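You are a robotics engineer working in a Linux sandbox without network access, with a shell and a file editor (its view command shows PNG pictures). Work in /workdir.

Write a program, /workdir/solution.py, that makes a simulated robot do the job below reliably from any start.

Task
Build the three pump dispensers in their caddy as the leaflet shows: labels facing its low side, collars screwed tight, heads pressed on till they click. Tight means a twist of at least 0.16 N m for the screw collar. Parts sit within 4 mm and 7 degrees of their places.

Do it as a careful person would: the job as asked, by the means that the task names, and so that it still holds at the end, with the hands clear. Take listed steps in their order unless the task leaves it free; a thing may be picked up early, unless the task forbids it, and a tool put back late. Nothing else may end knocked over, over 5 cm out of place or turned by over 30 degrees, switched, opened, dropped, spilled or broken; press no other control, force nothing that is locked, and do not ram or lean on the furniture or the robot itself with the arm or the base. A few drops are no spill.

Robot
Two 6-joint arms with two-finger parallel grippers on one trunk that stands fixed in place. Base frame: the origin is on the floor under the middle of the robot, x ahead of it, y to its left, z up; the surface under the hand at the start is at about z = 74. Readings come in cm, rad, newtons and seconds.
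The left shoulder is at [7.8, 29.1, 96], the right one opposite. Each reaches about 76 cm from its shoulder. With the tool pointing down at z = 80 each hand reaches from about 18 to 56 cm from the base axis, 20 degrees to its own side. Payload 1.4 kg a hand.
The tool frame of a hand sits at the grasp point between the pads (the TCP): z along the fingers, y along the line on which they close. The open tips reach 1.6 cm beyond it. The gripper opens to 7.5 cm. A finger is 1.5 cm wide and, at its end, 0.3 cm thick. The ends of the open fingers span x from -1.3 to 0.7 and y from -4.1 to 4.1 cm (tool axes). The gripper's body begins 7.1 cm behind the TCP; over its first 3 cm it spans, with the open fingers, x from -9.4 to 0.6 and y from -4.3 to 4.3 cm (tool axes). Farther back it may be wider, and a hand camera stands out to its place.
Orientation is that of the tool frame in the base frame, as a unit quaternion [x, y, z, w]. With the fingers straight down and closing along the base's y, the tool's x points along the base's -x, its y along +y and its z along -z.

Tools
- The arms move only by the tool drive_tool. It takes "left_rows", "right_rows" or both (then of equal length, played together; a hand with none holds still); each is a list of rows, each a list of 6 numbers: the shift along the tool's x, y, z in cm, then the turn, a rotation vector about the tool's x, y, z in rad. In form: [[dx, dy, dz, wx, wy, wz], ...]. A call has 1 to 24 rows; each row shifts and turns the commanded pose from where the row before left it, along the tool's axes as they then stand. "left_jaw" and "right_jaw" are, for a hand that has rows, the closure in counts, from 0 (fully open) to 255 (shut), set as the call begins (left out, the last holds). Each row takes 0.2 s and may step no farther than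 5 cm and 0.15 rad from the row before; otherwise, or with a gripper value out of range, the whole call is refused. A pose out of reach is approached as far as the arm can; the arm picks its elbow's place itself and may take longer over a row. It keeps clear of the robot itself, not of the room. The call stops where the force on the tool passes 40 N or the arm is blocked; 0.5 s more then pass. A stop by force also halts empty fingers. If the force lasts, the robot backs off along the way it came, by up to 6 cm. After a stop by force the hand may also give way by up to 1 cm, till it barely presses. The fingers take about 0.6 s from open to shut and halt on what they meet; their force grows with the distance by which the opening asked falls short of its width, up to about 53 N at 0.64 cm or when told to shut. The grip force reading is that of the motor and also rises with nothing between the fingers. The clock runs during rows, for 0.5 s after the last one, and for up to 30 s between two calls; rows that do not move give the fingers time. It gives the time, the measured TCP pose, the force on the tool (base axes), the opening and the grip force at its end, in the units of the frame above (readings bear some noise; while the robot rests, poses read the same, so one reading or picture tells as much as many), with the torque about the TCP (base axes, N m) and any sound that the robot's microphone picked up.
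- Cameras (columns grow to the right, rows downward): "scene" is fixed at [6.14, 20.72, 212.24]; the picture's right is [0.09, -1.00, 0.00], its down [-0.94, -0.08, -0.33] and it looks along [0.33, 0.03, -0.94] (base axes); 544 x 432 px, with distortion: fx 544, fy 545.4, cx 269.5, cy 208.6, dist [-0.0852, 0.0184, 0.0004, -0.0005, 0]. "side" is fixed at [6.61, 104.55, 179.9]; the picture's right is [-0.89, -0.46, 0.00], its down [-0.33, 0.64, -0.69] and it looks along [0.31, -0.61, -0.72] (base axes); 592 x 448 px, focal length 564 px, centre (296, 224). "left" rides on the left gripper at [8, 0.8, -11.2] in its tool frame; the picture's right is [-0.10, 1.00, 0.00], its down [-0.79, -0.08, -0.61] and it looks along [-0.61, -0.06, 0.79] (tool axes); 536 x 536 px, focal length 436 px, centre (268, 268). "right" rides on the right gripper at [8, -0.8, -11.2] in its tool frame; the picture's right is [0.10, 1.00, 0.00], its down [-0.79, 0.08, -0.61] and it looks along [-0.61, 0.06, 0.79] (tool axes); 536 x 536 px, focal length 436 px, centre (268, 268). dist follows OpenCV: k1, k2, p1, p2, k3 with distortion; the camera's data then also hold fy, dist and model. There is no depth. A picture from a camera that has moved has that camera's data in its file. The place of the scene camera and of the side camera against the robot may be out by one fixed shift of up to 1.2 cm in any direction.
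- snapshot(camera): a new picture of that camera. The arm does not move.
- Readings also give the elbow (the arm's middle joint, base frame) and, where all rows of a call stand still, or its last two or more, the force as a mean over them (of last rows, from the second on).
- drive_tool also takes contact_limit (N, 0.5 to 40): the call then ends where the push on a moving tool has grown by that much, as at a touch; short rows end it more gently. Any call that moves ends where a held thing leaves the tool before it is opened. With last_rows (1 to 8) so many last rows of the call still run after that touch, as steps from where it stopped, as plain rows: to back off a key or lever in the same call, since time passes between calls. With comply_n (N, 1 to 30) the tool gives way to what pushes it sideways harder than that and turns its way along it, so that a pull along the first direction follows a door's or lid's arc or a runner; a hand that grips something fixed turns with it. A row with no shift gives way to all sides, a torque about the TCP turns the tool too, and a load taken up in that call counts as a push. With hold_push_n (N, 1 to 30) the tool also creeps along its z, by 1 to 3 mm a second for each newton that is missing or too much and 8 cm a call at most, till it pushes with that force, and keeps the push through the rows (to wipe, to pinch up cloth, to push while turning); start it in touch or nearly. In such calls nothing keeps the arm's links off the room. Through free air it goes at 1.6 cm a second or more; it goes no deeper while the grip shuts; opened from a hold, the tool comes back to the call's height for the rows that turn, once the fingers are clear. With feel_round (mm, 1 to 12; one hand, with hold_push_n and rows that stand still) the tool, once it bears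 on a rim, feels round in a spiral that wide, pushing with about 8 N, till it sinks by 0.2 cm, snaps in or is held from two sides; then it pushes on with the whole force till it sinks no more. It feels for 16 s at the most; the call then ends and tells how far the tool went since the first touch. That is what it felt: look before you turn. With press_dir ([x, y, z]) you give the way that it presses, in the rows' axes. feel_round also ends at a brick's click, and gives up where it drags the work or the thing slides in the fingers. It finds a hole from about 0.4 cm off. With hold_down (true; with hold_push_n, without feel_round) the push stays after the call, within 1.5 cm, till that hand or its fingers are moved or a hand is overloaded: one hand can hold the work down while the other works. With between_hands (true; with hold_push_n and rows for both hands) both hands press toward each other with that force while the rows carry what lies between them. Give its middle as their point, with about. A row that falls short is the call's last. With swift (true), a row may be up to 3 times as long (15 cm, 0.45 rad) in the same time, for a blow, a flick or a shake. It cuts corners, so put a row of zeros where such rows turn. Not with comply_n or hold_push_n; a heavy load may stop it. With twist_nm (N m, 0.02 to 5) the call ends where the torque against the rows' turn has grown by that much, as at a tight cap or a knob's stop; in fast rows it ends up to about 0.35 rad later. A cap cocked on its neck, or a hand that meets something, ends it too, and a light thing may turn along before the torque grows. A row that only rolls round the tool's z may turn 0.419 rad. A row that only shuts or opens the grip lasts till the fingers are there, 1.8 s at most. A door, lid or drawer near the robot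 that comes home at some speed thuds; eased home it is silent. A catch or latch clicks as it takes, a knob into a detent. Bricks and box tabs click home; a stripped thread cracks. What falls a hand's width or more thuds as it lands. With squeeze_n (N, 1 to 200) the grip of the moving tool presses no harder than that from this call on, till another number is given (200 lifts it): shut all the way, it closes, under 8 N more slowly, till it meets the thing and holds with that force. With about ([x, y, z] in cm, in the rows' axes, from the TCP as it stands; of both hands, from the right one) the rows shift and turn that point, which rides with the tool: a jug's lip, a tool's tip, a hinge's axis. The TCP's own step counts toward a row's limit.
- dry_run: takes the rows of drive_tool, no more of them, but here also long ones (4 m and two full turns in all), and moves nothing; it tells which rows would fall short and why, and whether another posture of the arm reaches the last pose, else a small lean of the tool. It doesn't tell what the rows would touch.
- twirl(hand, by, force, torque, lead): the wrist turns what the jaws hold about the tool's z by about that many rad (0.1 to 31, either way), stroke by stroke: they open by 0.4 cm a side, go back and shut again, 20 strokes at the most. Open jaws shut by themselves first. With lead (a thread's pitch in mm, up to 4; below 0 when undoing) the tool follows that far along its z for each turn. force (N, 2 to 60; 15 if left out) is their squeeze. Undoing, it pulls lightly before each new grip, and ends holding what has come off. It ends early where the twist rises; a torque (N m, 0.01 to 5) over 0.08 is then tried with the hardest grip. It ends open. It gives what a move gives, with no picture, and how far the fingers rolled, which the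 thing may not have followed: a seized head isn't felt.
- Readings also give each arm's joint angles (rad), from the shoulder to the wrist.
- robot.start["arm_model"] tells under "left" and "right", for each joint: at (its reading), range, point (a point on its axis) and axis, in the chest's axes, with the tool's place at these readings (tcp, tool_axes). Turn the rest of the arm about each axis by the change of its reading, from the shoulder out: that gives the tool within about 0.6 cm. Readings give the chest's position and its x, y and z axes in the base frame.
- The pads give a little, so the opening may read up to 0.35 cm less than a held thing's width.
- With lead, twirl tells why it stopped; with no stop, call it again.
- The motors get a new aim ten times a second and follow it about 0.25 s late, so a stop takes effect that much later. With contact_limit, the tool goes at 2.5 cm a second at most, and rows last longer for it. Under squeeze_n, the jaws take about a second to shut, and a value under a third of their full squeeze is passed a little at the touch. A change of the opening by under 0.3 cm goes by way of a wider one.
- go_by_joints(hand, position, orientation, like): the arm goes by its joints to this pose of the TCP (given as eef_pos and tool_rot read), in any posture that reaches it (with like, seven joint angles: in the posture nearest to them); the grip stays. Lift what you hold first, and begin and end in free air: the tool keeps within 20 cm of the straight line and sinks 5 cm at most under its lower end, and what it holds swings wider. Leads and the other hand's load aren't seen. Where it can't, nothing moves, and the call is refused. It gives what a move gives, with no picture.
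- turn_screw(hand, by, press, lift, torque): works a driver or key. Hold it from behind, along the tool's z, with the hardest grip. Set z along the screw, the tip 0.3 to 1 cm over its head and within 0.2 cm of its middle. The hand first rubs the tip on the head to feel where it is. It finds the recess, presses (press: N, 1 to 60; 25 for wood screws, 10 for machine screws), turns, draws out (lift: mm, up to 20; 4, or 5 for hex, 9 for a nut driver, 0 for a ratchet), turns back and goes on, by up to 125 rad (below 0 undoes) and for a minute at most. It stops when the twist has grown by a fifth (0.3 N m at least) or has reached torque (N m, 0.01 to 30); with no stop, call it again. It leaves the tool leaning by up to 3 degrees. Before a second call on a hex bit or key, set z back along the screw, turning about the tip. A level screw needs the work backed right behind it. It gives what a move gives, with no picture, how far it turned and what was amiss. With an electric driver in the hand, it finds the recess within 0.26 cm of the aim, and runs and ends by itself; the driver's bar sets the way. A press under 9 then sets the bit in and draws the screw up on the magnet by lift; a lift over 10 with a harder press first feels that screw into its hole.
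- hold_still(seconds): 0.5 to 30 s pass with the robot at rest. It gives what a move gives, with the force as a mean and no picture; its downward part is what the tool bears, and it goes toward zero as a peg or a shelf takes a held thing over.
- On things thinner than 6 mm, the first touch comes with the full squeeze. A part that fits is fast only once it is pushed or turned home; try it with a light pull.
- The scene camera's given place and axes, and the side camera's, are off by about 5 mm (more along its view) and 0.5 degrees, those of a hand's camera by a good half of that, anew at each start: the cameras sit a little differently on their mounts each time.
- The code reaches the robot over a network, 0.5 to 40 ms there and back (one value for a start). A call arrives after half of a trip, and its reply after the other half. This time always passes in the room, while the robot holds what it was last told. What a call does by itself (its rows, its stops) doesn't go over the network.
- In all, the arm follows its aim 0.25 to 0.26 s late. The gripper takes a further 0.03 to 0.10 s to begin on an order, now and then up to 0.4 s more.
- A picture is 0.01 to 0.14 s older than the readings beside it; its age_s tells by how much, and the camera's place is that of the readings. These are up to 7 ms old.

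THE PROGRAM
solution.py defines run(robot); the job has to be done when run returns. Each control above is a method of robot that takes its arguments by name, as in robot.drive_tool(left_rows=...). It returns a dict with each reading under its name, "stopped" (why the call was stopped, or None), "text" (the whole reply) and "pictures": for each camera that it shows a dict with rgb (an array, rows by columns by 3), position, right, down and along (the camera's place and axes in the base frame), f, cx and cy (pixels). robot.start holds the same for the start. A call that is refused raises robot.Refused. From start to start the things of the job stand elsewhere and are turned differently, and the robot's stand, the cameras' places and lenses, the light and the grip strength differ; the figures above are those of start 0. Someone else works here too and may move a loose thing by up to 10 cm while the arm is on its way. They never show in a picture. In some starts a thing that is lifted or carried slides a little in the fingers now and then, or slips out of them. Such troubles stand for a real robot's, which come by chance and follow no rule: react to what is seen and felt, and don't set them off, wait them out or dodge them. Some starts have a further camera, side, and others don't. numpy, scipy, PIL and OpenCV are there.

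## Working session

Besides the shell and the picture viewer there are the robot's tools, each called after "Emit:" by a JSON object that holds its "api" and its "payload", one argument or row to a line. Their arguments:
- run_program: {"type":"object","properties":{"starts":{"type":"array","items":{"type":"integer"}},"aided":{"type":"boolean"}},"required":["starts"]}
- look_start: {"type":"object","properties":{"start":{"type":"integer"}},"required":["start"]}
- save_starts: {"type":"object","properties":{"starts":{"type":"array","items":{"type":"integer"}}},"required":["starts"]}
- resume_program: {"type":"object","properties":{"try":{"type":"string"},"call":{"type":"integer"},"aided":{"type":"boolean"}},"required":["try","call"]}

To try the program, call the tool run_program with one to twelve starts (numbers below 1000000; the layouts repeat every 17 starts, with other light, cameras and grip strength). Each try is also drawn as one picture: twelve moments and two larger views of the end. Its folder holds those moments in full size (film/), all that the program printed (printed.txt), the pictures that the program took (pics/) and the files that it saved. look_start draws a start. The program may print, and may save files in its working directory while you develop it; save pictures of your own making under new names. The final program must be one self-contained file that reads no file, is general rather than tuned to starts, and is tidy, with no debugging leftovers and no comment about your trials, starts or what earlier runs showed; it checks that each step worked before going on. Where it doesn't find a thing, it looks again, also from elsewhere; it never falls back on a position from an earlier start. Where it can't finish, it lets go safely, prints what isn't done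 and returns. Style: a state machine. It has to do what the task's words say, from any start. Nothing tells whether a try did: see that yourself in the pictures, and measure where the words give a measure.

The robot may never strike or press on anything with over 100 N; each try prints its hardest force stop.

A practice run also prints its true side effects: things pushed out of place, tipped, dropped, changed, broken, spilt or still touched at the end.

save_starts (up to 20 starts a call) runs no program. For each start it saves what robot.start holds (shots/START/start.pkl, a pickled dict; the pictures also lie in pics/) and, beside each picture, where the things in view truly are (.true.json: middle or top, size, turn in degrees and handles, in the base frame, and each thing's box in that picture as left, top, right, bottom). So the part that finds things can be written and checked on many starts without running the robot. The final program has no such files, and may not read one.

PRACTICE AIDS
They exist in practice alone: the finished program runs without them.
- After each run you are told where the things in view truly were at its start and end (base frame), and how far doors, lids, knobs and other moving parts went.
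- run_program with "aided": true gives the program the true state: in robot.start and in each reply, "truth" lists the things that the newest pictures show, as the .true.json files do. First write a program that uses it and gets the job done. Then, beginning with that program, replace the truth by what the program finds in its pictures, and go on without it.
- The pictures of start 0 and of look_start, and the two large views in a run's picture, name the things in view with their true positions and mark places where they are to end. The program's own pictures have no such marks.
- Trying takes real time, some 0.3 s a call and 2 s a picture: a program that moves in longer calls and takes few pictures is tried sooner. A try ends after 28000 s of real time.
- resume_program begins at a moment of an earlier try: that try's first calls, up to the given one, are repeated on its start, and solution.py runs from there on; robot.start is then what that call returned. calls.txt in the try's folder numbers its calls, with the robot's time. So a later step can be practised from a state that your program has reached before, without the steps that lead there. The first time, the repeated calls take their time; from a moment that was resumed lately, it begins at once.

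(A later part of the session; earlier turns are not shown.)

Emit:
{"api": "run_program", "payload": {
  "starts": [200,201,202,203,204,205,206,207,208,209,210,211],
  "aided": false
}}

```text
start 200: the program ran to its end; ended at 1186 s after 829 calls; force stops 0; side effects: none; picture: runs/029_start200/film.png
truly, at the start (base frame, cm): caddy middle [25.8, 52.1, 77.1], turned -43.0 degrees; green bottle middle [27.9, 69.2, 80.1], turned -34.0 degrees; neck seal middle [19.6, 70.5, 74.6], turned -99.0 degrees; pump middle [50.9, 41.0, 82.4], turned -45.0 degrees; brown bottle middle [6.9, 66.1, 80.1], turned -17.0 degrees; neck seal middle [-2.6, 62.6, 74.6], turned 20.0 degrees; pump middle [55.2, 36.8, 82.4], turned -45.0 degrees; blue bottle middle [8.7, 76.0, 80.1], turned 48.0 degrees; neck seal middle [23.5, 32.4, 74.6], turned 45.0 degrees; pump middle [59.4, 32.5, 82.4], turned -45.0 degrees; screw collar middle [41.7, 45.7, 75.1], turned -102.0 degrees; pump head middle [26.6, 26.1, 75.1], turned 86.0 degrees; screw collar middle [44.0, 30.8, 75.1], turned 154.0 degrees; pump head middle [32.5, 57.4, 75.1], turned 15.0 degrees; screw collar middle [48.0, 20.5, 75.1], turned -141.0 degrees; pump head middle [20.8, 41.3, 75.1], turned -97.0 degrees
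truly, at the end (base frame, cm): caddy middle [25.8, 52.1, 77.1], turned -43.0 degrees; green bottle middle [20.0, 57.4, 81.3], turned -43.0 degrees; pump middle [20.0, 57.4, 84.3], turned 39.0 degrees; brown bottle middle [25.9, 52.1, 81.3], turned -48.0 degrees; pump middle [25.9, 52.1, 84.3], turned -60.0 degrees; blue bottle middle [31.6, 46.7, 81.3], turned -41.0 degrees; pump middle [31.6, 46.7, 84.3], turned -3.0 degrees; screw collar middle [25.9, 52.1, 87.3], turned -55.0 degrees; pump head middle [30.6, 45.5, 91.8], turned -41.0 degrees; screw collar middle [20.0, 57.4, 87.3], turned -112.0 degrees; pump head middle [24.8, 50.9, 91.8], turned -41.0 degrees; screw collar middle [31.6, 46.7, 87.3], turned -139.0 degrees; pump head middle [19.0, 56.2, 91.8], turned -43.0 degrees
collar of the brown bottle: the collar slipped out of the left hand
collar of the brown bottle: got no clear view of the collar
All three dispensers are built.

start 201: the program ran to its end; ended at 1478 s after 948 calls; force stops 0; side effects: none; picture: runs/029_start201/film.png
truly, at the start (base frame, cm): caddy middle [32.4, 27.7, 77.1], turned -58.0 degrees; green bottle middle [59.5, 22.8, 80.1], turned -47.0 degrees; neck seal middle [30.8, 52.3, 74.6], turned 13.0 degrees; pump middle [55.0, -2.0, 82.4], turned -90.0 degrees; brown bottle middle [42.4, 52.3, 80.1], turned 65.0 degrees; neck seal middle [48.4, 34.4, 74.6], turned 27.0 degrees; pump middle [55.0, -8.0, 82.4], turned -90.0 degrees; blue bottle middle [48.8, 22.0, 80.1], turned 10.0 degrees; neck seal middle [54.1, 32.3, 74.6], turned 76.0 degrees; pump middle [55.0, -14.0, 82.4], turned -90.0 degrees; screw collar middle [35.7, 10.9, 75.1], turned -138.0 degrees; pump head middle [54.5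, 12.6, 75.1], turned -176.0 degrees; screw collar middle [31.0, -13.0, 75.1], turned -163.0 degrees; pump head middle [74.2, -11.1, 75.1], turned -72.0 degrees; screw collar middle [40.5, -0.4, 75.1], turned 119.0 degrees; pump head middle [31.0, 2.0, 75.1], turned -146.0 degrees
truly, at the end (base frame, cm): caddy middle [32.4, 27.7, 77.1], turned -58.0 degrees; green bottle middle [28.2, 34.5, 81.3], turned -57.0 degrees; pump middle [28.3, 34.5, 84.3], turned 11.0 degrees; brown bottle middle [32.3, 27.8, 81.3], turned -58.0 degrees; pump middle [32.4, 27.8, 84.3], turned -122.0 degrees; blue bottle middle [36.7, 21.2, 81.3], turned 121.0 degrees; pump middle [36.6, 21.2, 84.3], turned -50.0 degrees; screw collar middle [28.2, 34.5, 87.3], turned -128.0 degrees; pump head middle [31.0, 27.0, 91.8], turned -58.0 degrees; screw collar middle [36.7, 21.2, 87.3], turned -154.0 degrees; pump head middle [35.3, 20.4, 91.8], turned -59.0 degrees; screw collar middle [32.3, 27.8, 87.3], turned -111.0 degrees; pump head middle [27.0, 33.6, 91.8], turned -58.0 degrees
All three dispensers are built.

start 202: the program ran to its end; ended at 3146 s after 1657 calls; force stops 0; side effects: none; picture: runs/029_start202/film.png
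truly, at the start (base frame, cm): caddy middle [53.3, 38.7, 77.1], turned -64.0 degrees; green bottle middle [40.3, 59.4, 80.1], turned 121.0 degrees; neck seal middle [35.6, 50.9, 74.6], turned 164.0 degrees; pump middle [50.0, 13.0, 82.4], turned -90.0 degrees; brown bottle middle [27.0, 56.3, 80.1], turned -112.0 degrees; neck seal middle [49.9, 65.9, 74.6], turned -100.0 degrees; pump middle [50.0, 7.0, 82.4], turned -90.0 degrees; blue bottle middle [36.1, 68.7, 80.1], turned 18.0 degrees; neck seal middle [29.9, 44.7, 74.6], turned 89.0 degrees; pump middle [50.0, 1.0, 82.4], turned -90.0 degrees; screw collar middle [21.1, 8.0, 75.1], turned -175.0 degrees; pump head middle [37.9, 16.5, 75.1], turned 161.0 degrees; screw collar middle [38.0, -6.9, 75.1], turned -38.0 degrees; pump head middle [46.4, -12.9, 75.1], turned 121.0 degrees; screw collar middle [59.7, 22.2, 75.1], turned 22.0 degrees; pump head middle [58.8, 13.7, 75.1], turned 79.0 degrees
truly, at the end (base frame, cm): caddy middle [53.3, 38.7, 77.1], turned -64.0 degrees; green bottle middle [49.8, 45.7, 81.3], turned 113.0 degrees; pump middle [49.7, 45.7, 84.3], turned -86.0 degrees; brown bottle middle [53.3, 38.7, 81.3], turned 117.0 degrees; pump middle [53.5, 38.8, 84.3], turned -156.0 degrees; blue bottle middle [56.7, 31.7, 81.3], turned -63.0 degrees; pump middle [56.6, 31.7, 84.3], turned -47.0 degrees; screw collar middle [21.1, 8.0, 75.1], turned -175.0 degrees; pump head middle [48.3, 45.1, 91.8], turned -64.0 degrees; screw collar middle [49.8, 45.7, 87.3], turned 1.0 degrees; pump head middle [46.4, -12.9, 75.1], turned 121.0 degrees; screw collar middle [56.7, 31.7, 87.3], turned 36.0 degrees; pump head middle [55.2, 31.0, 91.8], turned -64.0 degrees
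start: got no clear view of the caddy
green bottle: found no seal
seal of the green bottle: the seal does not sit in its place
pump of the brown bottle: got no clear view of the pump
seal of the brown bottle: got no clear view of the seal
seal of the brown bottle: found no seal
seal of the brown bottle: found no seal
seal of the brown bottle: found no seal
seal of the brown bottle: found no seal
pump of the blue bottle: got no clear view of the pump
collar of the green bottle: found no seal
collar of the green bottle: found no seal
Not done: seal of the brown bottle, pump of the brown bottle, collar of the brown bottle, head of the brown bottle.

start 203: the program ran to its end; ended at 2237 s after 1247 calls; force stops 0; side effects: none; picture: runs/029_start203/film.png
truly, at the start (base frame, cm): caddy middle [39.6, 32.4, 77.1], turned 0.0 degrees; green bottle middle [39.3, 61.2, 80.1], turned -115.0 degrees; neck seal middle [31.2, 50.4, 74.6], turned 97.0 degrees; pump middle [55.0, 8.0, 82.4], turned -90.0 degrees; brown bottle middle [60.0, 48.6, 80.1], turned 10.0 degrees; neck seal middle [48.4, 52.3, 74.6], turned -96.0 degrees; pump middle [55.0, 2.0, 82.4], turned -90.0 degrees; blue bottle middle [36.9, 43.3, 80.1], turned 108.0 degrees; neck seal middle [29.9, 40.4, 74.6], turned 77.0 degrees; pump middle [55.0, -4.0, 82.4], turned -90.0 degrees; screw collar middle [36.7, 2.2, 75.1], turned 86.0 degrees; pump head middle [52.8, 40.0, 75.1], turned 73.0 degrees; screw collar middle [67.5, -1.6, 75.1], turned 39.0 degrees; pump head middle [53.8, -18.1, 75.1], turned -108.0 degrees; screw collar middle [26.1, -3.7, 75.1], turned -34.0 degrees; pump head middle [47.9, 3.3, 75.1], turned -176.0 degrees
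truly, at the end (base frame, cm): caddy middle [39.5, 32.4, 77.1], turned 0.0 degrees; green bottle middle [31.7, 32.5, 81.3], turned 180.0 degrees; pump middle [31.7, 32.4, 84.3], turned -13.0 degrees; brown bottle middle [39.4, 32.3, 81.3], turned 0.0 degrees; pump middle [39.3, 32.3, 84.3], turned -17.0 degrees; blue bottle middle [47.4, 32.5, 81.3], turned 0.0 degrees; neck seal middle [47.4, 32.4, 87.2], turned 77.0 degrees; pump middle [55.0, -4.0, 82.4], turned -58.0 degrees; screw collar middle [31.7, 32.5, 87.3], turned 104.0 degrees; pump head middle [31.7, 30.9, 91.8], turned 0.0 degrees; screw collar middle [39.2, 32.4, 89.6], turned -111.0 degrees; pump head middle [39.3, 30.7, 91.8], turned -1.0 degrees; screw collar middle [39.4, 32.3, 87.3], turned 89.0 degrees; pump head middle [47.9, 3.3, 75.1], turned -176.0 degrees
pump of the blue bottle: got no clear view of the pump
pump of the blue bottle: found no pump
pump of the blue bottle: found no pump
pump of the blue bottle: found no pump
pump of the blue bottle: found no pump
collar of the brown bottle: got no clear view of the collar
collar of the brown bottle: got no clear view of the collar
Not done: pump of the blue bottle, collar of the blue bottle, head of the blue bottle.

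start 204: the program ran to its end; ended at 1487 s after 991 calls; force stops 0; side effects: none; picture: runs/029_start204/film.png
truly, at the start (base frame, cm): caddy middle [48.7, 34.2, 77.1], turned -79.0 degrees; green bottle middle [30.2, 61.0, 80.1], turned 173.0 degrees; neck seal middle [46.3, 18.4, 74.6], turned 168.0 degrees; pump middle [55.0, 3.0, 82.4], turned -90.0 degrees; brown bottle middle [34.9, 36.6, 80.1], turned 158.0 degrees; neck seal middle [27.3, 41.0, 74.6], turned 30.0 degrees; pump middle [55.0, -3.0, 82.4], turned -90.0 degrees; blue bottle middle [38.8, 54.4, 80.1], turned -159.0 degrees; neck seal middle [60.2, 37.8, 74.6], turned -15.0 degrees; pump middle [55.0, -9.0, 82.4], turned -90.0 degrees; screw collar middle [46.7, 7.9, 75.1], turned 164.0 degrees; pump head middle [47.1, -0.3, 75.1], turned -174.0 degrees; screw collar middle [73.3, -4.6, 75.1], turned 174.0 degrees; pump head middle [30.4, -3.0, 75.1], turned 32.0 degrees; screw collar middle [41.0, -4.7, 75.1], turned -4.0 degrees; pump head middle [34.7, -14.9, 75.1], turned 149.0 degrees
truly, at the end (base frame, cm): caddy middle [48.7, 34.2, 77.1], turned -79.0 degrees; green bottle middle [47.1, 42.0, 81.3], turned 101.0 degrees; brown bottle middle [48.7, 34.2, 81.3], turned 101.0 degrees; pump middle [48.7, 34.2, 84.3], turned -72.0 degrees; blue bottle middle [50.2, 26.5, 81.3], turned 102.0 degrees; pump middle [50.2, 26.5, 84.3], turned -82.0 degrees; screw collar middle [48.7, 34.2, 87.3], turned -93.0 degrees; pump head middle [47.2, 33.9, 91.8], turned -80.0 degrees; screw collar middle [50.2, 26.5, 87.3], turned -81.0 degrees; pump head middle [48.7, 26.2, 91.7], turned -77.0 degrees; screw collar middle [47.1, 42.0, 87.3], turned -16.0 degrees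; pump head middle [45.5, 41.7, 91.8], turned -79.0 degrees
head of the brown bottle: it caught on the rim
All three dispensers are built.

start 205: the program ran to its end; ended at 1217 s after 819 calls; force stops 0; side effects: none; picture: runs/029_start205/film.png
truly, at the start (base frame, cm): caddy middle [37.5, 29.2, 77.1], turned 178.0 degrees; green bottle middle [42.6, 60.2, 80.1], turned -75.0 degrees; neck seal middle [36.3, 40.5, 74.6], turned 134.0 degrees; pump middle [50.0, -7.0, 82.4], turned -90.0 degrees; brown bottle middle [56.4, 35.5, 80.1], turned 94.0 degrees; neck seal middle [33.5, 12.7, 74.6], turned 144.0 degrees; pump middle [50.0, -13.0, 82.4], turned -90.0 degrees; blue bottle middle [44.4, 45.3, 80.1], turned 42.0 degrees; neck seal middle [24.5, 7.9, 74.6], turned 170.0 degrees; pump middle [50.0, -19.0, 82.4], turned -90.0 degrees; screw collar middle [56.4, 17.3, 75.1], turned 77.0 degrees; pump head middle [43.7, 2.5, 75.1], turned 123.0 degrees; screw collar middle [25.2, -6.1, 75.1], turned 161.0 degrees; pump head middle [25.3, -17.8, 75.1], turned -175.0 degrees; screw collar middle [40.5, 11.4, 75.1], turned -94.0 degrees; pump head middle [39.8, -19.6, 75.1], turned 78.0 degrees
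truly, at the end (base frame, cm): caddy middle [37.5, 29.3, 77.1], turned 177.0 degrees; green bottle middle [45.4, 29.0, 81.3], turned 177.0 degrees; pump middle [45.4, 29.0, 84.3], turned -76.0 degrees; brown bottle middle [37.5, 29.3, 81.3], turned 180.0 degrees; pump middle [37.6, 29.3, 84.3], turned -55.0 degrees; blue bottle middle [29.6, 29.6, 81.3], turned -2.0 degrees; pump middle [29.6, 29.7, 84.3], turned -89.0 degrees; screw collar middle [37.5, 29.3, 87.3], turned 78.0 degrees; pump head middle [29.6, 31.3, 91.7], turned 178.0 degrees; screw collar middle [29.6, 29.6, 87.3], turned 28.0 degrees; pump head middle [45.5, 30.6, 91.8], turned 178.0 degrees; screw collar middle [45.4, 29.0, 87.3], turned -110.0 degrees; pump head middle [37.7, 30.9, 91.8], turned 176.0 degrees
collar of the green bottle: the collar slipped out of the left hand
collar of the green bottle: got no clear view of the collar
collar of the green bottle: got no clear view of the collar
All three dispensers are built.

start 206: the program ran to its end; ended at 1217 s after 844 calls; force stops 0; side effects: none; picture: runs/029_start206/film.png
truly, at the start (base frame, cm): caddy middle [51.1, 9.0, 77.1], turned -89.0 degrees; green bottle middle [50.0, 39.4, 80.1], turned -93.0 degrees; neck seal middle [55.8, 44.1, 74.6], turned -18.0 degrees; pump middle [55.0, -12.0, 82.4], turned -90.0 degrees; brown bottle middle [31.0, 48.4, 80.1], turned 78.0 degrees; neck seal middle [32.8, -10.7, 74.6], turned -19.0 degrees; pump middle [55.0, -18.0, 82.4], turned -90.0 degrees; blue bottle middle [29.5, 36.6, 80.1], turned -24.0 degrees; neck seal middle [32.1, 14.3, 74.6], turned 61.0 degrees; pump middle [55.0, -24.0, 82.4], turned -90.0 degrees; screw collar middle [36.6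, 8.8, 75.1], turned -125.0 degrees; pump head middle [39.2, 23.0, 75.1], turned 79.0 degrees; screw collar middle [59.4, 1.4, 75.1], turned -138.0 degrees; pump head middle [25.3, 13.3, 75.1], turned -179.0 degrees; screw collar middle [41.5, -3.1, 75.1], turned -123.0 degrees; pump head middle [42.4, -13.1, 75.1], turned -85.0 degrees
truly, at the end (base frame, cm): caddy middle [50.9, 8.9, 77.1], turned -85.0 degrees; green bottle middle [50.3, 16.7, 81.3], turned -88.0 degrees; pump middle [50.3, 16.7, 84.3], turned -63.0 degrees; brown bottle middle [50.8, 9.0, 81.3], turned 92.0 degrees; pump middle [51.5, 1.2, 84.3], turned -81.0 degrees; blue bottle middle [51.5, 1.2, 81.3], turned -88.0 degrees; pump middle [50.7, 9.0, 84.3], turned -109.0 degrees; screw collar middle [50.3, 16.7, 87.3], turned -175.0 degrees; pump head middle [50.0, 1.1, 91.8], turned -86.0 degrees; screw collar middle [51.5, 1.2, 87.3], turned 130.0 degrees; pump head middle [48.7, 16.6, 91.8], turned -85.0 degrees; screw collar middle [50.8, 9.0, 87.3], turned 171.0 degrees; pump head middle [49.2, 8.9, 91.8], turned -85.0 degrees
All three dispensers are built.

start 207: the program ran to its end; ended at 1253 s after 846 calls; force stops 0; side effects: none; picture: runs/029_start207/film.png
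truly, at the start (base frame, cm): caddy middle [50.9, 15.8, 77.1], turned 80.0 degrees; green bottle middle [47.0, 50.6, 80.1], turned -33.0 degrees; neck seal middle [42.0, 31.1, 74.6], turned -104.0 degrees; pump middle [55.0, -12.0, 82.4], turned -90.0 degrees; brown bottle middle [36.8, 40.7, 80.1], turned 117.0 degrees; neck seal middle [56.7, 34.0, 74.6], turned 98.0 degrees; pump middle [55.0, -18.0, 82.4], turned -90.0 degrees; blue bottle middle [66.1, 47.5, 80.1], turned 113.0 degrees; neck seal middle [29.2, -3.7, 74.6], turned -63.0 degrees; pump middle [55.0, -24.0, 82.4], turned -90.0 degrees; screw collar middle [60.9, 14.9, 75.1], turned 97.0 degrees; pump head middle [33.1, -21.0, 75.1], turned 98.0 degrees; screw collar middle [46.4, -1.2, 75.1], turned -37.0 degrees; pump head middle [41.4, -13.5, 75.1], turned -146.0 degrees; screw collar middle [36.0, -39.2, 75.1], turned -133.0 degrees; pump head middle [32.4, 16.6, 75.1], turned -57.0 degrees
truly, at the end (base frame, cm): caddy middle [50.8, 15.8, 77.1], turned 80.0 degrees; green bottle middle [49.5, 8.1, 81.3], turned -102.0 degrees; pump middle [50.9, 15.8, 84.3], turned -116.0 degrees; brown bottle middle [50.9, 15.9, 81.3], turned 79.0 degrees; pump middle [49.6, 8.1, 84.3], turned -151.0 degrees; blue bottle middle [52.3, 23.5, 81.3], turned 79.0 degrees; pump middle [52.3, 23.6, 84.3], turned -97.0 degrees; screw collar middle [49.5, 8.1, 87.3], turned 152.0 degrees; pump head middle [52.4, 15.6, 91.8], turned 81.0 degrees; screw collar middle [50.9, 15.9, 87.3], turned -35.0 degrees; pump head middle [53.8, 23.2, 91.7], turned 78.0 degrees; screw collar middle [52.3, 23.5, 87.3], turned 117.0 degrees; pump head middle [51.1, 7.9, 91.7], turned 81.0 degrees
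All three dispensers are built.

start 208: the program ran to its end; ended at 1105 s after 764 calls; force stops 0; side effects: none; picture: runs/029_start208/film.png
truly, at the start (base frame, cm): caddy middle [39.9, 40.2, 77.1], turned 180.0 degrees; green bottle middle [39.1, 93.6, 80.1], turned 178.0 degrees; neck seal middle [29.8, 69.5, 74.6], turned 11.0 degrees; pump middle [50.0, 23.0, 82.4], turned -90.0 degrees; brown bottle middle [48.5, 53.9, 80.1], turned -69.0 degrees; neck seal middle [22.5, 32.3, 74.6], turned 48.0 degrees; pump middle [50.0, 17.0, 82.4], turned -90.0 degrees; blue bottle middle [56.7, 84.0, 80.1], turned -101.0 degrees; neck seal middle [38.0, 59.3, 74.6], turned 29.0 degrees; pump middle [50.0, 11.0, 82.4], turned -90.0 degrees; screw collar middle [23.7, 53.0, 75.1], turned -132.0 degrees; pump head middle [36.3, 28.1, 75.1], turned 111.0 degrees; screw collar middle [42.6, 8.7, 75.1], turned 66.0 degrees; pump head middle [23.7, 12.1, 75.1], turned 26.0 degrees; screw collar middle [35.2, 15.0, 75.1], turned -148.0 degrees; pump head middle [62.0, 17.9, 75.1], turned 171.0 degrees
truly, at the end (base frame, cm): caddy middle [39.9, 40.2, 77.1], turned 180.0 degrees; green bottle middle [47.7, 40.3, 81.3], turned 180.0 degrees; pump middle [32.1, 40.3, 84.3], turned -81.0 degrees; brown bottle middle [39.9, 40.3, 81.3], turned 1.0 degrees; pump middle [39.9, 40.3, 84.3], turned 1.0 degrees; blue bottle middle [32.1, 40.3, 81.3], turned -179.0 degrees; pump middle [47.7, 40.2, 84.3], turned -63.0 degrees; screw collar middle [47.7, 40.3, 87.3], turned -51.0 degrees; pump head middle [47.7, 41.8, 91.7], turned 178.0 degrees; screw collar middle [32.1, 40.3, 87.3], turned 96.0 degrees; pump head middle [40.0, 41.8, 91.8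], turned 178.0 degrees; screw collar middle [39.9, 40.3, 87.3], turned -42.0 degrees; pump head middle [32.1, 41.9, 91.7], turned -180.0 degrees
All three dispensers are built.

start 209: the program ran to its end; ended at 1383 s after 914 calls; force stops 0; side effects: none; picture: runs/029_start209/film.png
truly, at the start (base frame, cm): caddy middle [45.9, 11.0, 77.1], turned -90.0 degrees; green bottle middle [49.2, 30.8, 80.1], turned 127.0 degrees; neck seal middle [31.3, 47.1, 74.6], turned -172.0 degrees; pump middle [55.0, -12.0, 82.4], turned -90.0 degrees; brown bottle middle [42.3, 54.4, 80.1], turned -13.0 degrees; neck seal middle [28.7, 13.7, 74.6], turned 56.0 degrees; pump middle [55.0, -18.0, 82.4], turned -90.0 degrees; blue bottle middle [51.3, 47.1, 80.1], turned -136.0 degrees; neck seal middle [31.6, 6.0, 74.6], turned 125.0 degrees; pump middle [55.0, -24.0, 82.4], turned -90.0 degrees; screw collar middle [34.3, 0.2, 75.1], turned 156.0 degrees; pump head middle [41.7, -21.7, 75.1], turned 37.0 degrees; screw collar middle [42.8, -14.5, 75.1], turned -41.0 degrees; pump head middle [36.3, -11.5, 75.1], turned -159.0 degrees; screw collar middle [59.3, 8.1, 75.1], turned -121.0 degrees; pump head middle [36.7, -33.4, 75.1], turned 75.0 degrees
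truly, at the end (base frame, cm): caddy middle [45.8, 11.0, 77.1], turned -90.0 degrees; green bottle middle [46.0, 18.9, 81.3], turned 90.0 degrees; pump middle [45.9, 18.9, 84.3], turned -49.0 degrees; brown bottle middle [45.9, 10.9, 81.3], turned -91.0 degrees; pump middle [45.9, 10.9, 84.3], turned -23.0 degrees; blue bottle middle [45.7, 3.1, 81.3], turned 89.0 degrees; pump middle [45.7, 3.1, 84.3], turned -39.0 degrees; screw collar middle [46.0, 18.9, 87.3], turned -177.0 degrees; pump head middle [44.3, 10.9, 91.8], turned -90.0 degrees; screw collar middle [45.7, 3.1, 87.3], turned -9.0 degrees; pump head middle [44.4, 18.9, 91.8], turned -89.0 degrees; screw collar middle [45.9, 10.9, 87.3], turned 177.0 degrees; pump head middle [44.2, 3.1, 91.7], turned -91.0 degrees
pump of the green bottle: it missed its way in
pump of the green bottle: got no clear view of the seal
All three dispensers are built.

start 210: the program ran to its end; ended at 1460 s after 985 calls; force stops 0; side effects: none; picture: runs/029_start210/film.png
truly, at the start (base frame, cm): caddy middle [46.1, 44.3, 77.1], turned 90.0 degrees; green bottle middle [26.8, 62.3, 80.1], turned -54.0 degrees; neck seal middle [31.2, 44.6, 74.6], turned 133.0 degrees; pump middle [50.0, 23.0, 82.4], turned -90.0 degrees; brown bottle middle [32.9, 76.2, 80.1], turned 133.0 degrees; neck seal middle [39.6, 92.9, 74.6], turned -27.0 degrees; pump middle [50.0, 17.0, 82.4], turned -90.0 degrees; blue bottle middle [57.2, 87.0, 80.1], turned 96.0 degrees; neck seal middle [41.1, 60.9, 74.6], turned 116.0 degrees; pump middle [50.0, 11.0, 82.4], turned -90.0 degrees; screw collar middle [31.0, 13.5, 75.1], turned -151.0 degrees; pump head middle [33.9, 22.8, 75.1], turned 113.0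 degrees; screw collar middle [54.1, 5.2, 75.1], turned -35.0 degrees; pump head middle [28.1, 37.3, 75.1], turned 104.0 degrees; screw collar middle [25.8, 30.4, 75.1], turned -52.0 degrees; pump head middle [42.0, 24.1, 75.1], turned -62.0 degrees
truly, at the end (base frame, cm): caddy middle [46.1, 44.3, 77.1], turned 90.0 degrees; green bottle middle [46.0, 36.4, 81.3], turned -90.0 degrees; pump middle [46.1, 52.1, 84.3], turned -10.0 degrees; brown bottle middle [46.0, 44.4, 81.3], turned 88.0 degrees; pump middle [46.1, 36.4, 84.3], turned -61.0 degrees; blue bottle middle [46.1, 52.1, 81.3], turned 89.0 degrees; pump middle [46.1, 44.4, 84.3], turned -61.0 degrees; screw collar middle [46.0, 44.4, 87.3], turned -78.0 degrees; pump head middle [47.6, 36.4, 91.8], turned 89.0 degrees; screw collar middle [46.1, 52.1, 87.3], turned -23.0 degrees; pump head middle [47.7, 44.6, 91.7], turned 94.0 degrees; screw collar middle [46.0, 36.4, 87.3], turned -81.0 degrees; pump head middle [47.7, 52.1, 91.7], turned 92.0 degrees
All three dispensers are built.

start 211: the program ran to its end; ended at 1091 s after 769 calls; force stops 0; side effects: none; picture: runs/029_start211/film.png
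truly, at the start (base frame, cm): caddy middle [38.8, 32.6, 77.1], turned 178.0 degrees; green bottle middle [62.6, 51.0, 80.1], turned -173.0 degrees; neck seal middle [40.6, 66.0, 74.6], turned 50.0 degrees; pump middle [50.0, 3.0, 82.4], turned -90.0 degrees; brown bottle middle [30.1, 42.5, 80.1], turned 106.0 degrees; neck seal middle [40.1, 11.7, 74.6], turned 155.0 degrees; pump middle [50.0, -3.0, 82.4], turned -90.0 degrees; blue bottle middle [38.2, 47.9, 80.1], turned -166.0 degrees; neck seal middle [28.8, 56.6, 74.6], turned 102.0 degrees; pump middle [50.0, -9.0, 82.4], turned -90.0 degrees; screw collar middle [36.5, 23.0, 75.1], turned 36.0 degrees; pump head middle [36.5, 16.7, 75.1], turned -79.0 degrees; screw collar middle [33.2, -13.1, 75.1], turned 53.0 degrees; pump head middle [29.1, 20.0, 75.1], turned 14.0 degrees; screw collar middle [23.1, -10.4, 75.1], turned 113.0 degrees; pump head middle [61.2, -2.3, 75.1], turned 19.0 degrees
truly, at the end (base frame, cm): caddy middle [38.7, 32.7, 77.1], turned 178.0 degrees; green bottle middle [46.6, 32.5, 81.3], turned 178.0 degrees; pump middle [46.6, 32.5, 84.3], turned -97.0 degrees; brown bottle middle [38.6, 32.8, 81.3], turned -2.0 degrees; pump middle [38.6, 32.8, 84.3], turned -117.0 degrees; blue bottle middle [30.9, 33.0, 81.3], turned 180.0 degrees; pump middle [30.9, 33.0, 84.3], turned -82.0 degrees; screw collar middle [38.6, 32.8, 87.3], turned 160.0 degrees; pump head middle [38.7, 34.4, 91.8], turned 178.0 degrees; screw collar middle [46.6, 32.5, 87.3], turned -3.0 degrees; pump head middle [31.0, 34.5, 91.8], turned 178.0 degrees; screw collar middle [30.9, 33.0, 87.3], turned -123.0 degrees; pump head middle [46.7, 34.1, 91.7], turned 176.0 degrees
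All three dispensers are built.
```

```bash
cd /workdir; md5sum solution.py final_v1.py; ls runs/029_start202 runs/029_start203; ls runs/029_start202/pics | wc -l; ls runs/029_start202/pics | head -8; head -5 runs/029_start202/calls.txt | cut -c1-250; cat runs/029_start202/printed.txt; cat runs/029_start202/pics/$(ls runs/029_start202/pics | grep json | sed -n 6p) | cut -c1-900
```

```text
7a8f59773b1f4db1a68e7ef9ba32a7f9  solution.py
7a8f59773b1f4db1a68e7ef9ba32a7f9  final_v1.py
runs/029_start202:
calls.txt
film
film.png
pics
printed.txt
solution.py

runs/029_start203:
calls.txt
film
film.png
pics
printed.txt
solution.py
1128
000_left.json
000_left.png
000_right.json
000_right.png
000_scene.json
000_scene.png
000_side.json
000_side.png
1 6.6 s drive_tool
2 7.6 s drive_tool
3 13.1 s drive_tool
4 15.7 s drive_tool
5 15.7 s snapshot
start: got no clear view of the caddy
green bottle: found no seal
seal of the green bottle: the seal does not sit in its place
pump of the brown bottle: got no clear view of the pump
seal of the brown bottle: got no clear view of the seal
seal of the brown bottle: found no seal
seal of the brown bottle: found no seal
seal of the brown bottle: found no seal
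seal of the brown bottle: found no seal
pump of the blue bottle: got no clear view of the pump
collar of the green bottle: found no seal
collar of the green bottle: found no seal
Not done: seal of the brown bottle, pump of the brown bottle, collar of the brown bottle, head of the brown bottle.
{"position": [10.67, -60.27, 178.29], "right": [0.9393, -0.3431, 0.0], "down": [-0.2515, -0.6886, -0.6801], "along": [0.2333, 0.6389, -0.7331], "f": 615.4, "cx": 296.0, "cy": 224.0, "age_s": 0.081}
```

View /workdir/runs/029_start202/film.png

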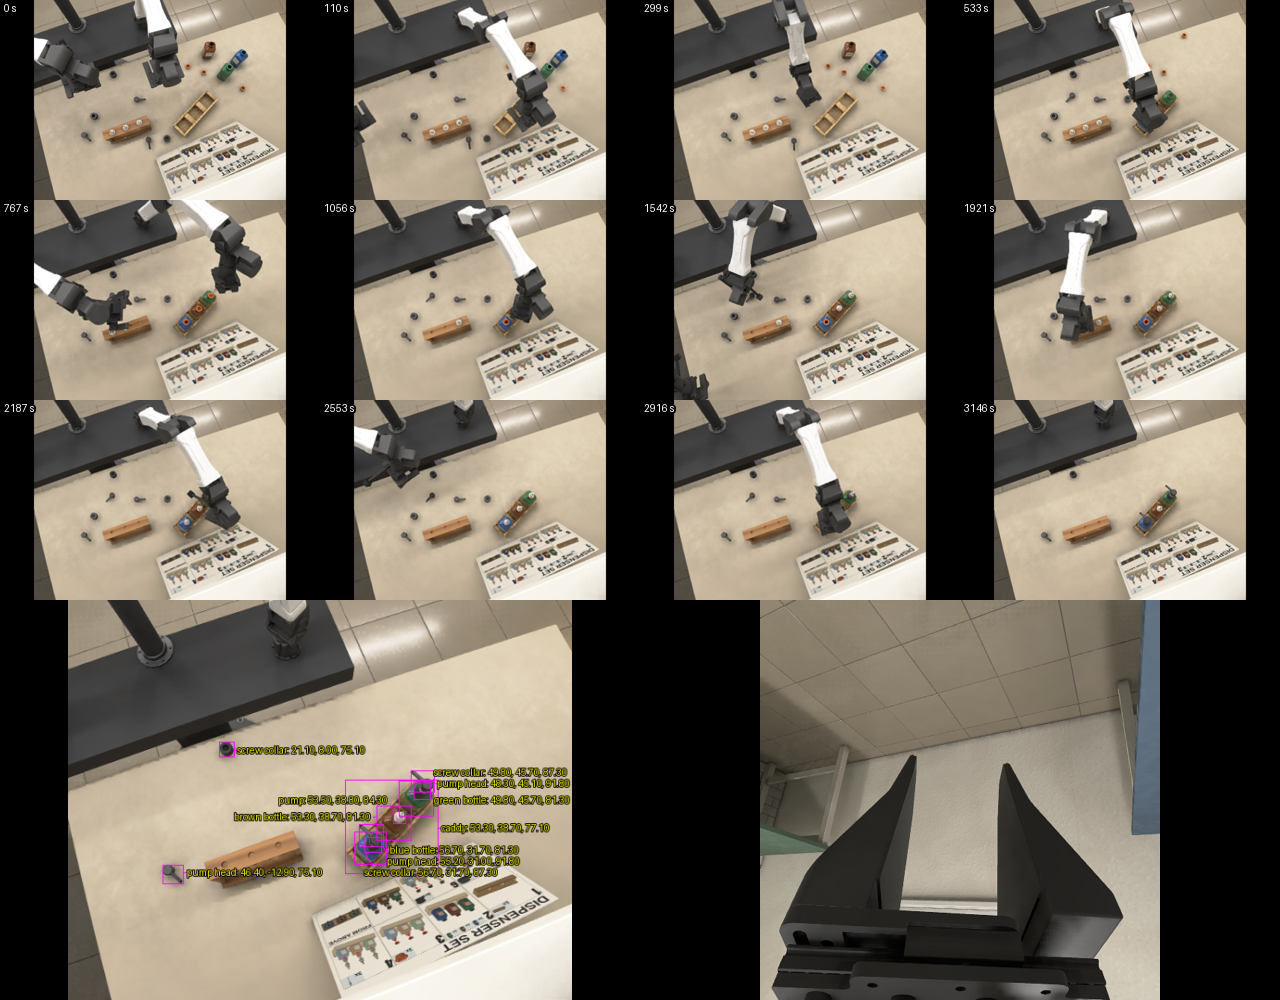

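View /workdir/runs/029_start203/film.png

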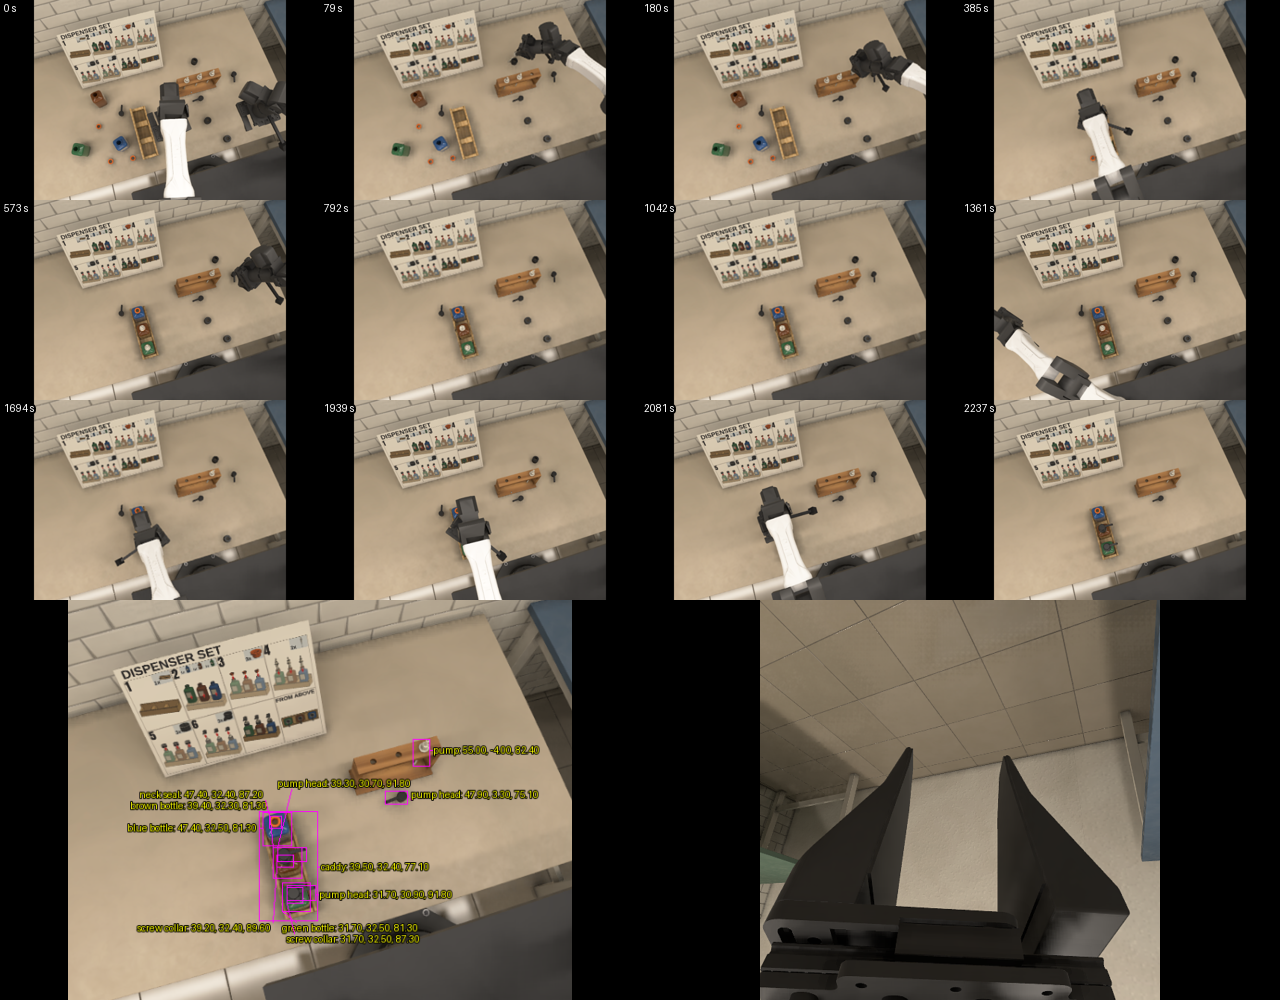

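```bash
cd /workdir; for s in 202 203; do echo $s; ls runs/029_start$s/pics | grep png | sed 's/.png//; s/_left/L/; s/_right/R/; s/_scene/S/; s/_side/D/' | head -230 | tr '\n' ' '; echo; done; cat runs/029_start202/pics/$(ls runs/029_start202/pics | grep left.json | sed -n 5p) | cut -c1-600; tail -3 runs/029_start202/calls.txt
```

```text
202
000L 000R 000S 000D 007S 008D 012L 014L 017L 019L 022L 024L 027L 029L 032L 034L 037L 039L 042L 045L 047L 050L 052L 055L 057L 060L 062L 066R 069R 074L 076L 079L 081L 083L 085L 089R 091L 093L 096R 1000R 1002R 1004R 1006R 1008R 1014L 1017R 1020L 1026L 1028L 1029S 1030D 1034L 1036L 1039L 103L 1041L 1043L 1045L 1047L 1049L 1051L 1053L 1055L 1057L 1059L 105L 1062R 1064L 1068L 1070L 1072L 1075L 1077L 1081R 1083L 1085R 1088R 1090R 1093L 1095L 1097R 1099R 1101L 1103R 1105L 1108R 1111R 1113L 1115R 1117L 1121R 1123R 1129L 112L 1130S 1131D 1134L 1139R 1140S 1141D 1147L 1149L 114L 1153L 1155L 1157L 1159L 1162R 1165L 1169L 116L 1171L 1175L 1184L 1186L 1188L 1190L 1192L 1194L 1196L 1198L 1201L 1203L 1205L 1207L 1209L 120L 1212R 1214L 1218L 1220L 1222L 1224L 1226L 1228L 122L 1230L 1232L 1234L 1236L 1242R 1245L 1249R 1252L 1254R 1256L 1258L 1261R 1263R 1266R 1268L 1270R 1275L 1278R 1282L 1284L 1286L 1289L 1291L 1293L 1295L 1297L 1299L 1301L 1304L 1306L 1308L 1310L 1312L 1315R 1317L 1321L 1323L 1325L 1327L 1329L 132R 1331L 1334L 1336L 1338L 1340L 1342L 1344L 1346L 1352R 1354R 1356L 1360R 1362L 1365R 1367R 1369L 1372R 1374R 1376R 1378L 1380R 1386L 1388L 1389S 138L 1390D 1393L 1395L 1400L 1403L 1405L 1407L 1409L 1411L 1419L 141L 1422L 1425L 1436L 143L 1444L 1451L 1459L 1467L 146R 1482L 1485L 1489L 1490S 1491D 1494L 1498L 1506L 
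203
000L 000R 000S 000D 007S 008D 012L 015L 018L 020L 027R 030R 036R 039R 041R 043R 046R 052R 055R 057R 061R 063R 073R 076R 078R 082R 086R 096R 099R 1000L 1009L 1010S 1011D 1014L 1015S 1016D 1019L 101R 1021L 1026L 1029L 1031L 1034L 1036L 103R 1043L 1046L 1048L 1056L 1064L 1074L 107L 1082L 1088L 1103L 1107L 1116L 1118L 111R 1120L 1121S 1122D 1125R 1127R 1128S 1129D 1134R 1136R 1142R 1145R 114R 1150R 1151S 1152D 1159L 1161L 1166L 1169L 116R 1171L 1174L 1176L 1184L 1187L 1189L 118R 1199L 1203L 1212L 1213S 1214D 1217R 1222L 1224L 1228L 1230L 1232L 1234L 1244L 1245S 1246D 1251R 1254R 1260R 1263R 1268R 1269S 1270D 1277L 127R 1280L 1287L 1289L 128S 1291L 1294L 129D 1302L 1304L 135L 137L 143L 145L 147L 152R 157L 160L 162L 165L 174L 175S 176D 179L 181L 187L 191L 193L 197L 199L 202L 212L 213S 214D 217L 219L 224L 227L 229L 235L 237L 241L 248L 249S 250D 253L 255L 260L 264L 266L 268L 275L 276S 277D 280L 282L 287L 289L 291L 294L 302L 303S 304D 307L 309L 313L 315L 317L 319L 326L 327S 328D 331L 334L 338L 340L 342L 345L 349R 354L 359L 361L 364L 372L 373S 374D 377L 381L 387L 389L 391L 394L 398R 402L 407L 409L 411L 417L 418S 419D 421L 426R 427S 428D 430R 432R 434R 436R 438R 440R 446L 448L 450L 452L 455R 457R 459L 462R 466L 473R 478L 
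{"position": [24.54, 32.9, 104.76], "right": [0.2757, 0.9611, -0.0175], "down": [0.9133, -0.2563, 0.3165], "along": [0.2998, -0.1033, -0.9484], "f": 436.0, "cx": 268.0, "cy": 268.0, "age_s": 0.073}
1655 3137.8 s snapshot
1656 3143.6 s drive_tool
1657 3145.6 s drive_tool
```

```bash
cd /workdir; cat tmp/mont.py; P=runs/029_start203/pics; python tmp/mont.py tmp/m.png 4 0.6 $P/421_left.png $P/426_right.png $P/430_right.png $P/432_right.png $P/434_right.png $P/436_right.png $P/438_right.png $P/440_right.png;  ls runs/029_start202/pics | grep png | sed 's/.png//; s/_left/L/; s/_right/R/; s/_scene/S/; s/_side/D/' | sort -n | awk '{n=$1+0} n>280 && n<720' | tr '\n' ' '; echo; ls runs/029_start203/pics | grep png | sed 's/.png//; s/_left/L/; s/_right/R/; s/_scene/S/; s/_side/D/' | sort -n | awk '{n=$1+0} n>860 && n<1060' | tr '\n' ' '; grep -n "RACK\|POCKETS" src/p2*.py
```

```text
import sys,cv2,numpy as np
def montage(files,cols,out,scale=1.0,crop=None):
    ims=[]
    for f in files:
        im=cv2.imread(f) if isinstance(f,str) else f
        if crop: im=im[crop[1]:crop[3],crop[0]:crop[2]]
        if scale!=1: im=cv2.resize(im,None,fx=scale,fy=scale,interpolation=cv2.INTER_CUBIC if scale>1 else cv2.INTER_AREA)
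        ims.append(im)
    h=max(i.shape[0] for i in ims);w=max(i.shape[1] for i in ims)
    rows=(len(ims)+cols-1)//cols
    M=np.zeros((rows*h,cols*w,3),np.uint8)
    for k,i in enumerate(ims):
        M[k//cols*h:k//cols*h+i.shape[0],k%cols*w:k%cols*w+i.shape[1]]=i
    cv2.imwrite(out,M)
if __name__=='__main__':
    montage(sys.argv[4:],int(sys.argv[2]),sys.argv[1],float(sys.argv[3]))
282L 283S 284D 287L 289L 295L 299L 301L 304L 306L 309L 318L 319S 320D 323L 325L 334L 338L 340L 345L 347L 349L 358L 359S 360D 363L 364S 365D 367L 369L 372L 375L 382L 384L 386L 391L 397L 399L 401L 403L 405L 406S 407D 410L 412L 417L 419L 421L 425R 430L 434L 442L 443S 444D 447L 449L 453L 455L 457L 461L 471L 473L 475L 476S 477D 481L 484L 489L 492L 494L 498L 506L 507S 508D 511L 513L 520L 523L 525L 527L 532R 536L 542L 544L 548L 558L 559S 560D 563L 566L 571L 573L 575L 577L 581R 586L 590L 592L 596L 602L 604L 606L 609L 611L 612S 613D 616L 618L 623L 629R 636L 638L 640L 643R 646L 650L 652L 656L 664L 665S 666D 669L 671L 679L 681L 683L 687R 691L 696L 704L 706L 708L 710L 712L 713S 714D 716L 718L 
862R 864L 870L 872L 875L 877L 879L 881L 883L 885L 887L 891R 893L 895L 897L 900L 902L 904L 906L 908L 909S 910D 917L 919L 923L 925L 927L 930L 933L 940L 943L 946L 954L 963L 971L 979L 985L 998L 1000L 1009L 1010S 1011D 1014L 1015S 1016D 1019L 1021L 1026L 1029L 1031L 1034L 1036L 1043L 1046L 1048L 1056L 104:POCKETS = (-8., 0., 8.)
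105:RACK_HOLES = (-6., 0., 6.)
106:CADDY_FLOOR, RACK_TOP, PUMP_TIP = 1.2, 12., -11.2
```

View /workdir/tmp/m.png

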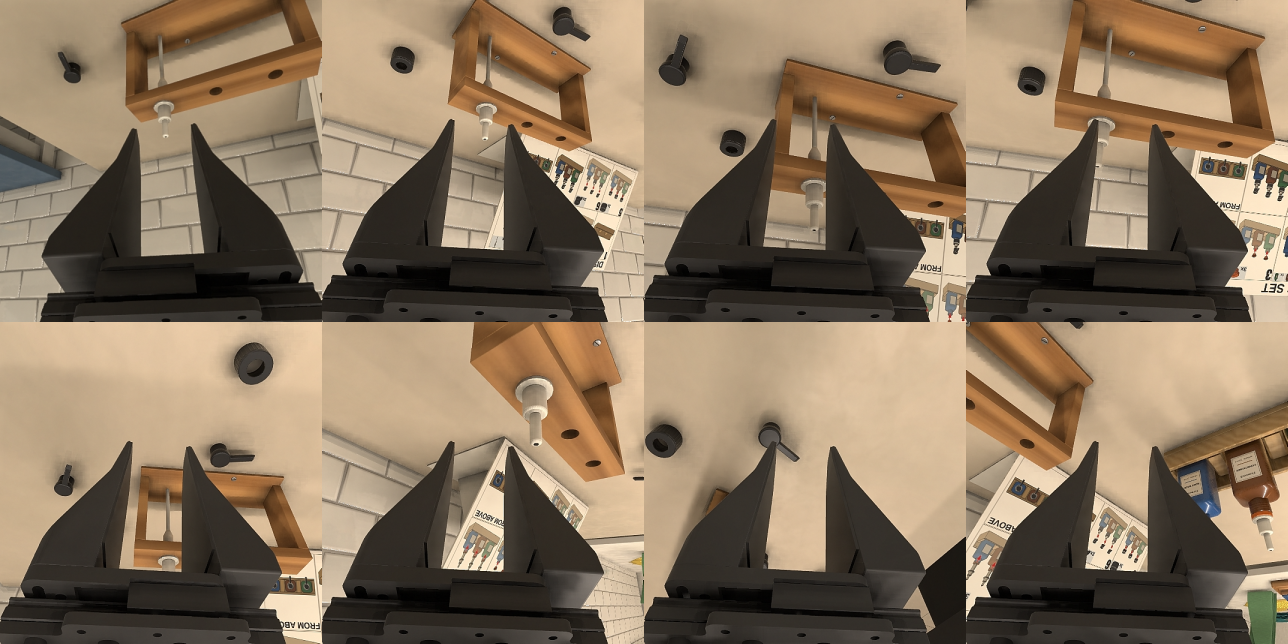

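Emit:
{"api": "save_starts", "payload": {
  "starts": [202,203]
}}

```text
shots/202: start.pkl, pics/000_scene.true.json, pics/000_right.true.json, pics/000_left.true.json, pics/000_side.true.json
shots/203: start.pkl, pics/000_scene.true.json, pics/000_right.true.json, pics/000_left.true.json, pics/000_side.true.json
```

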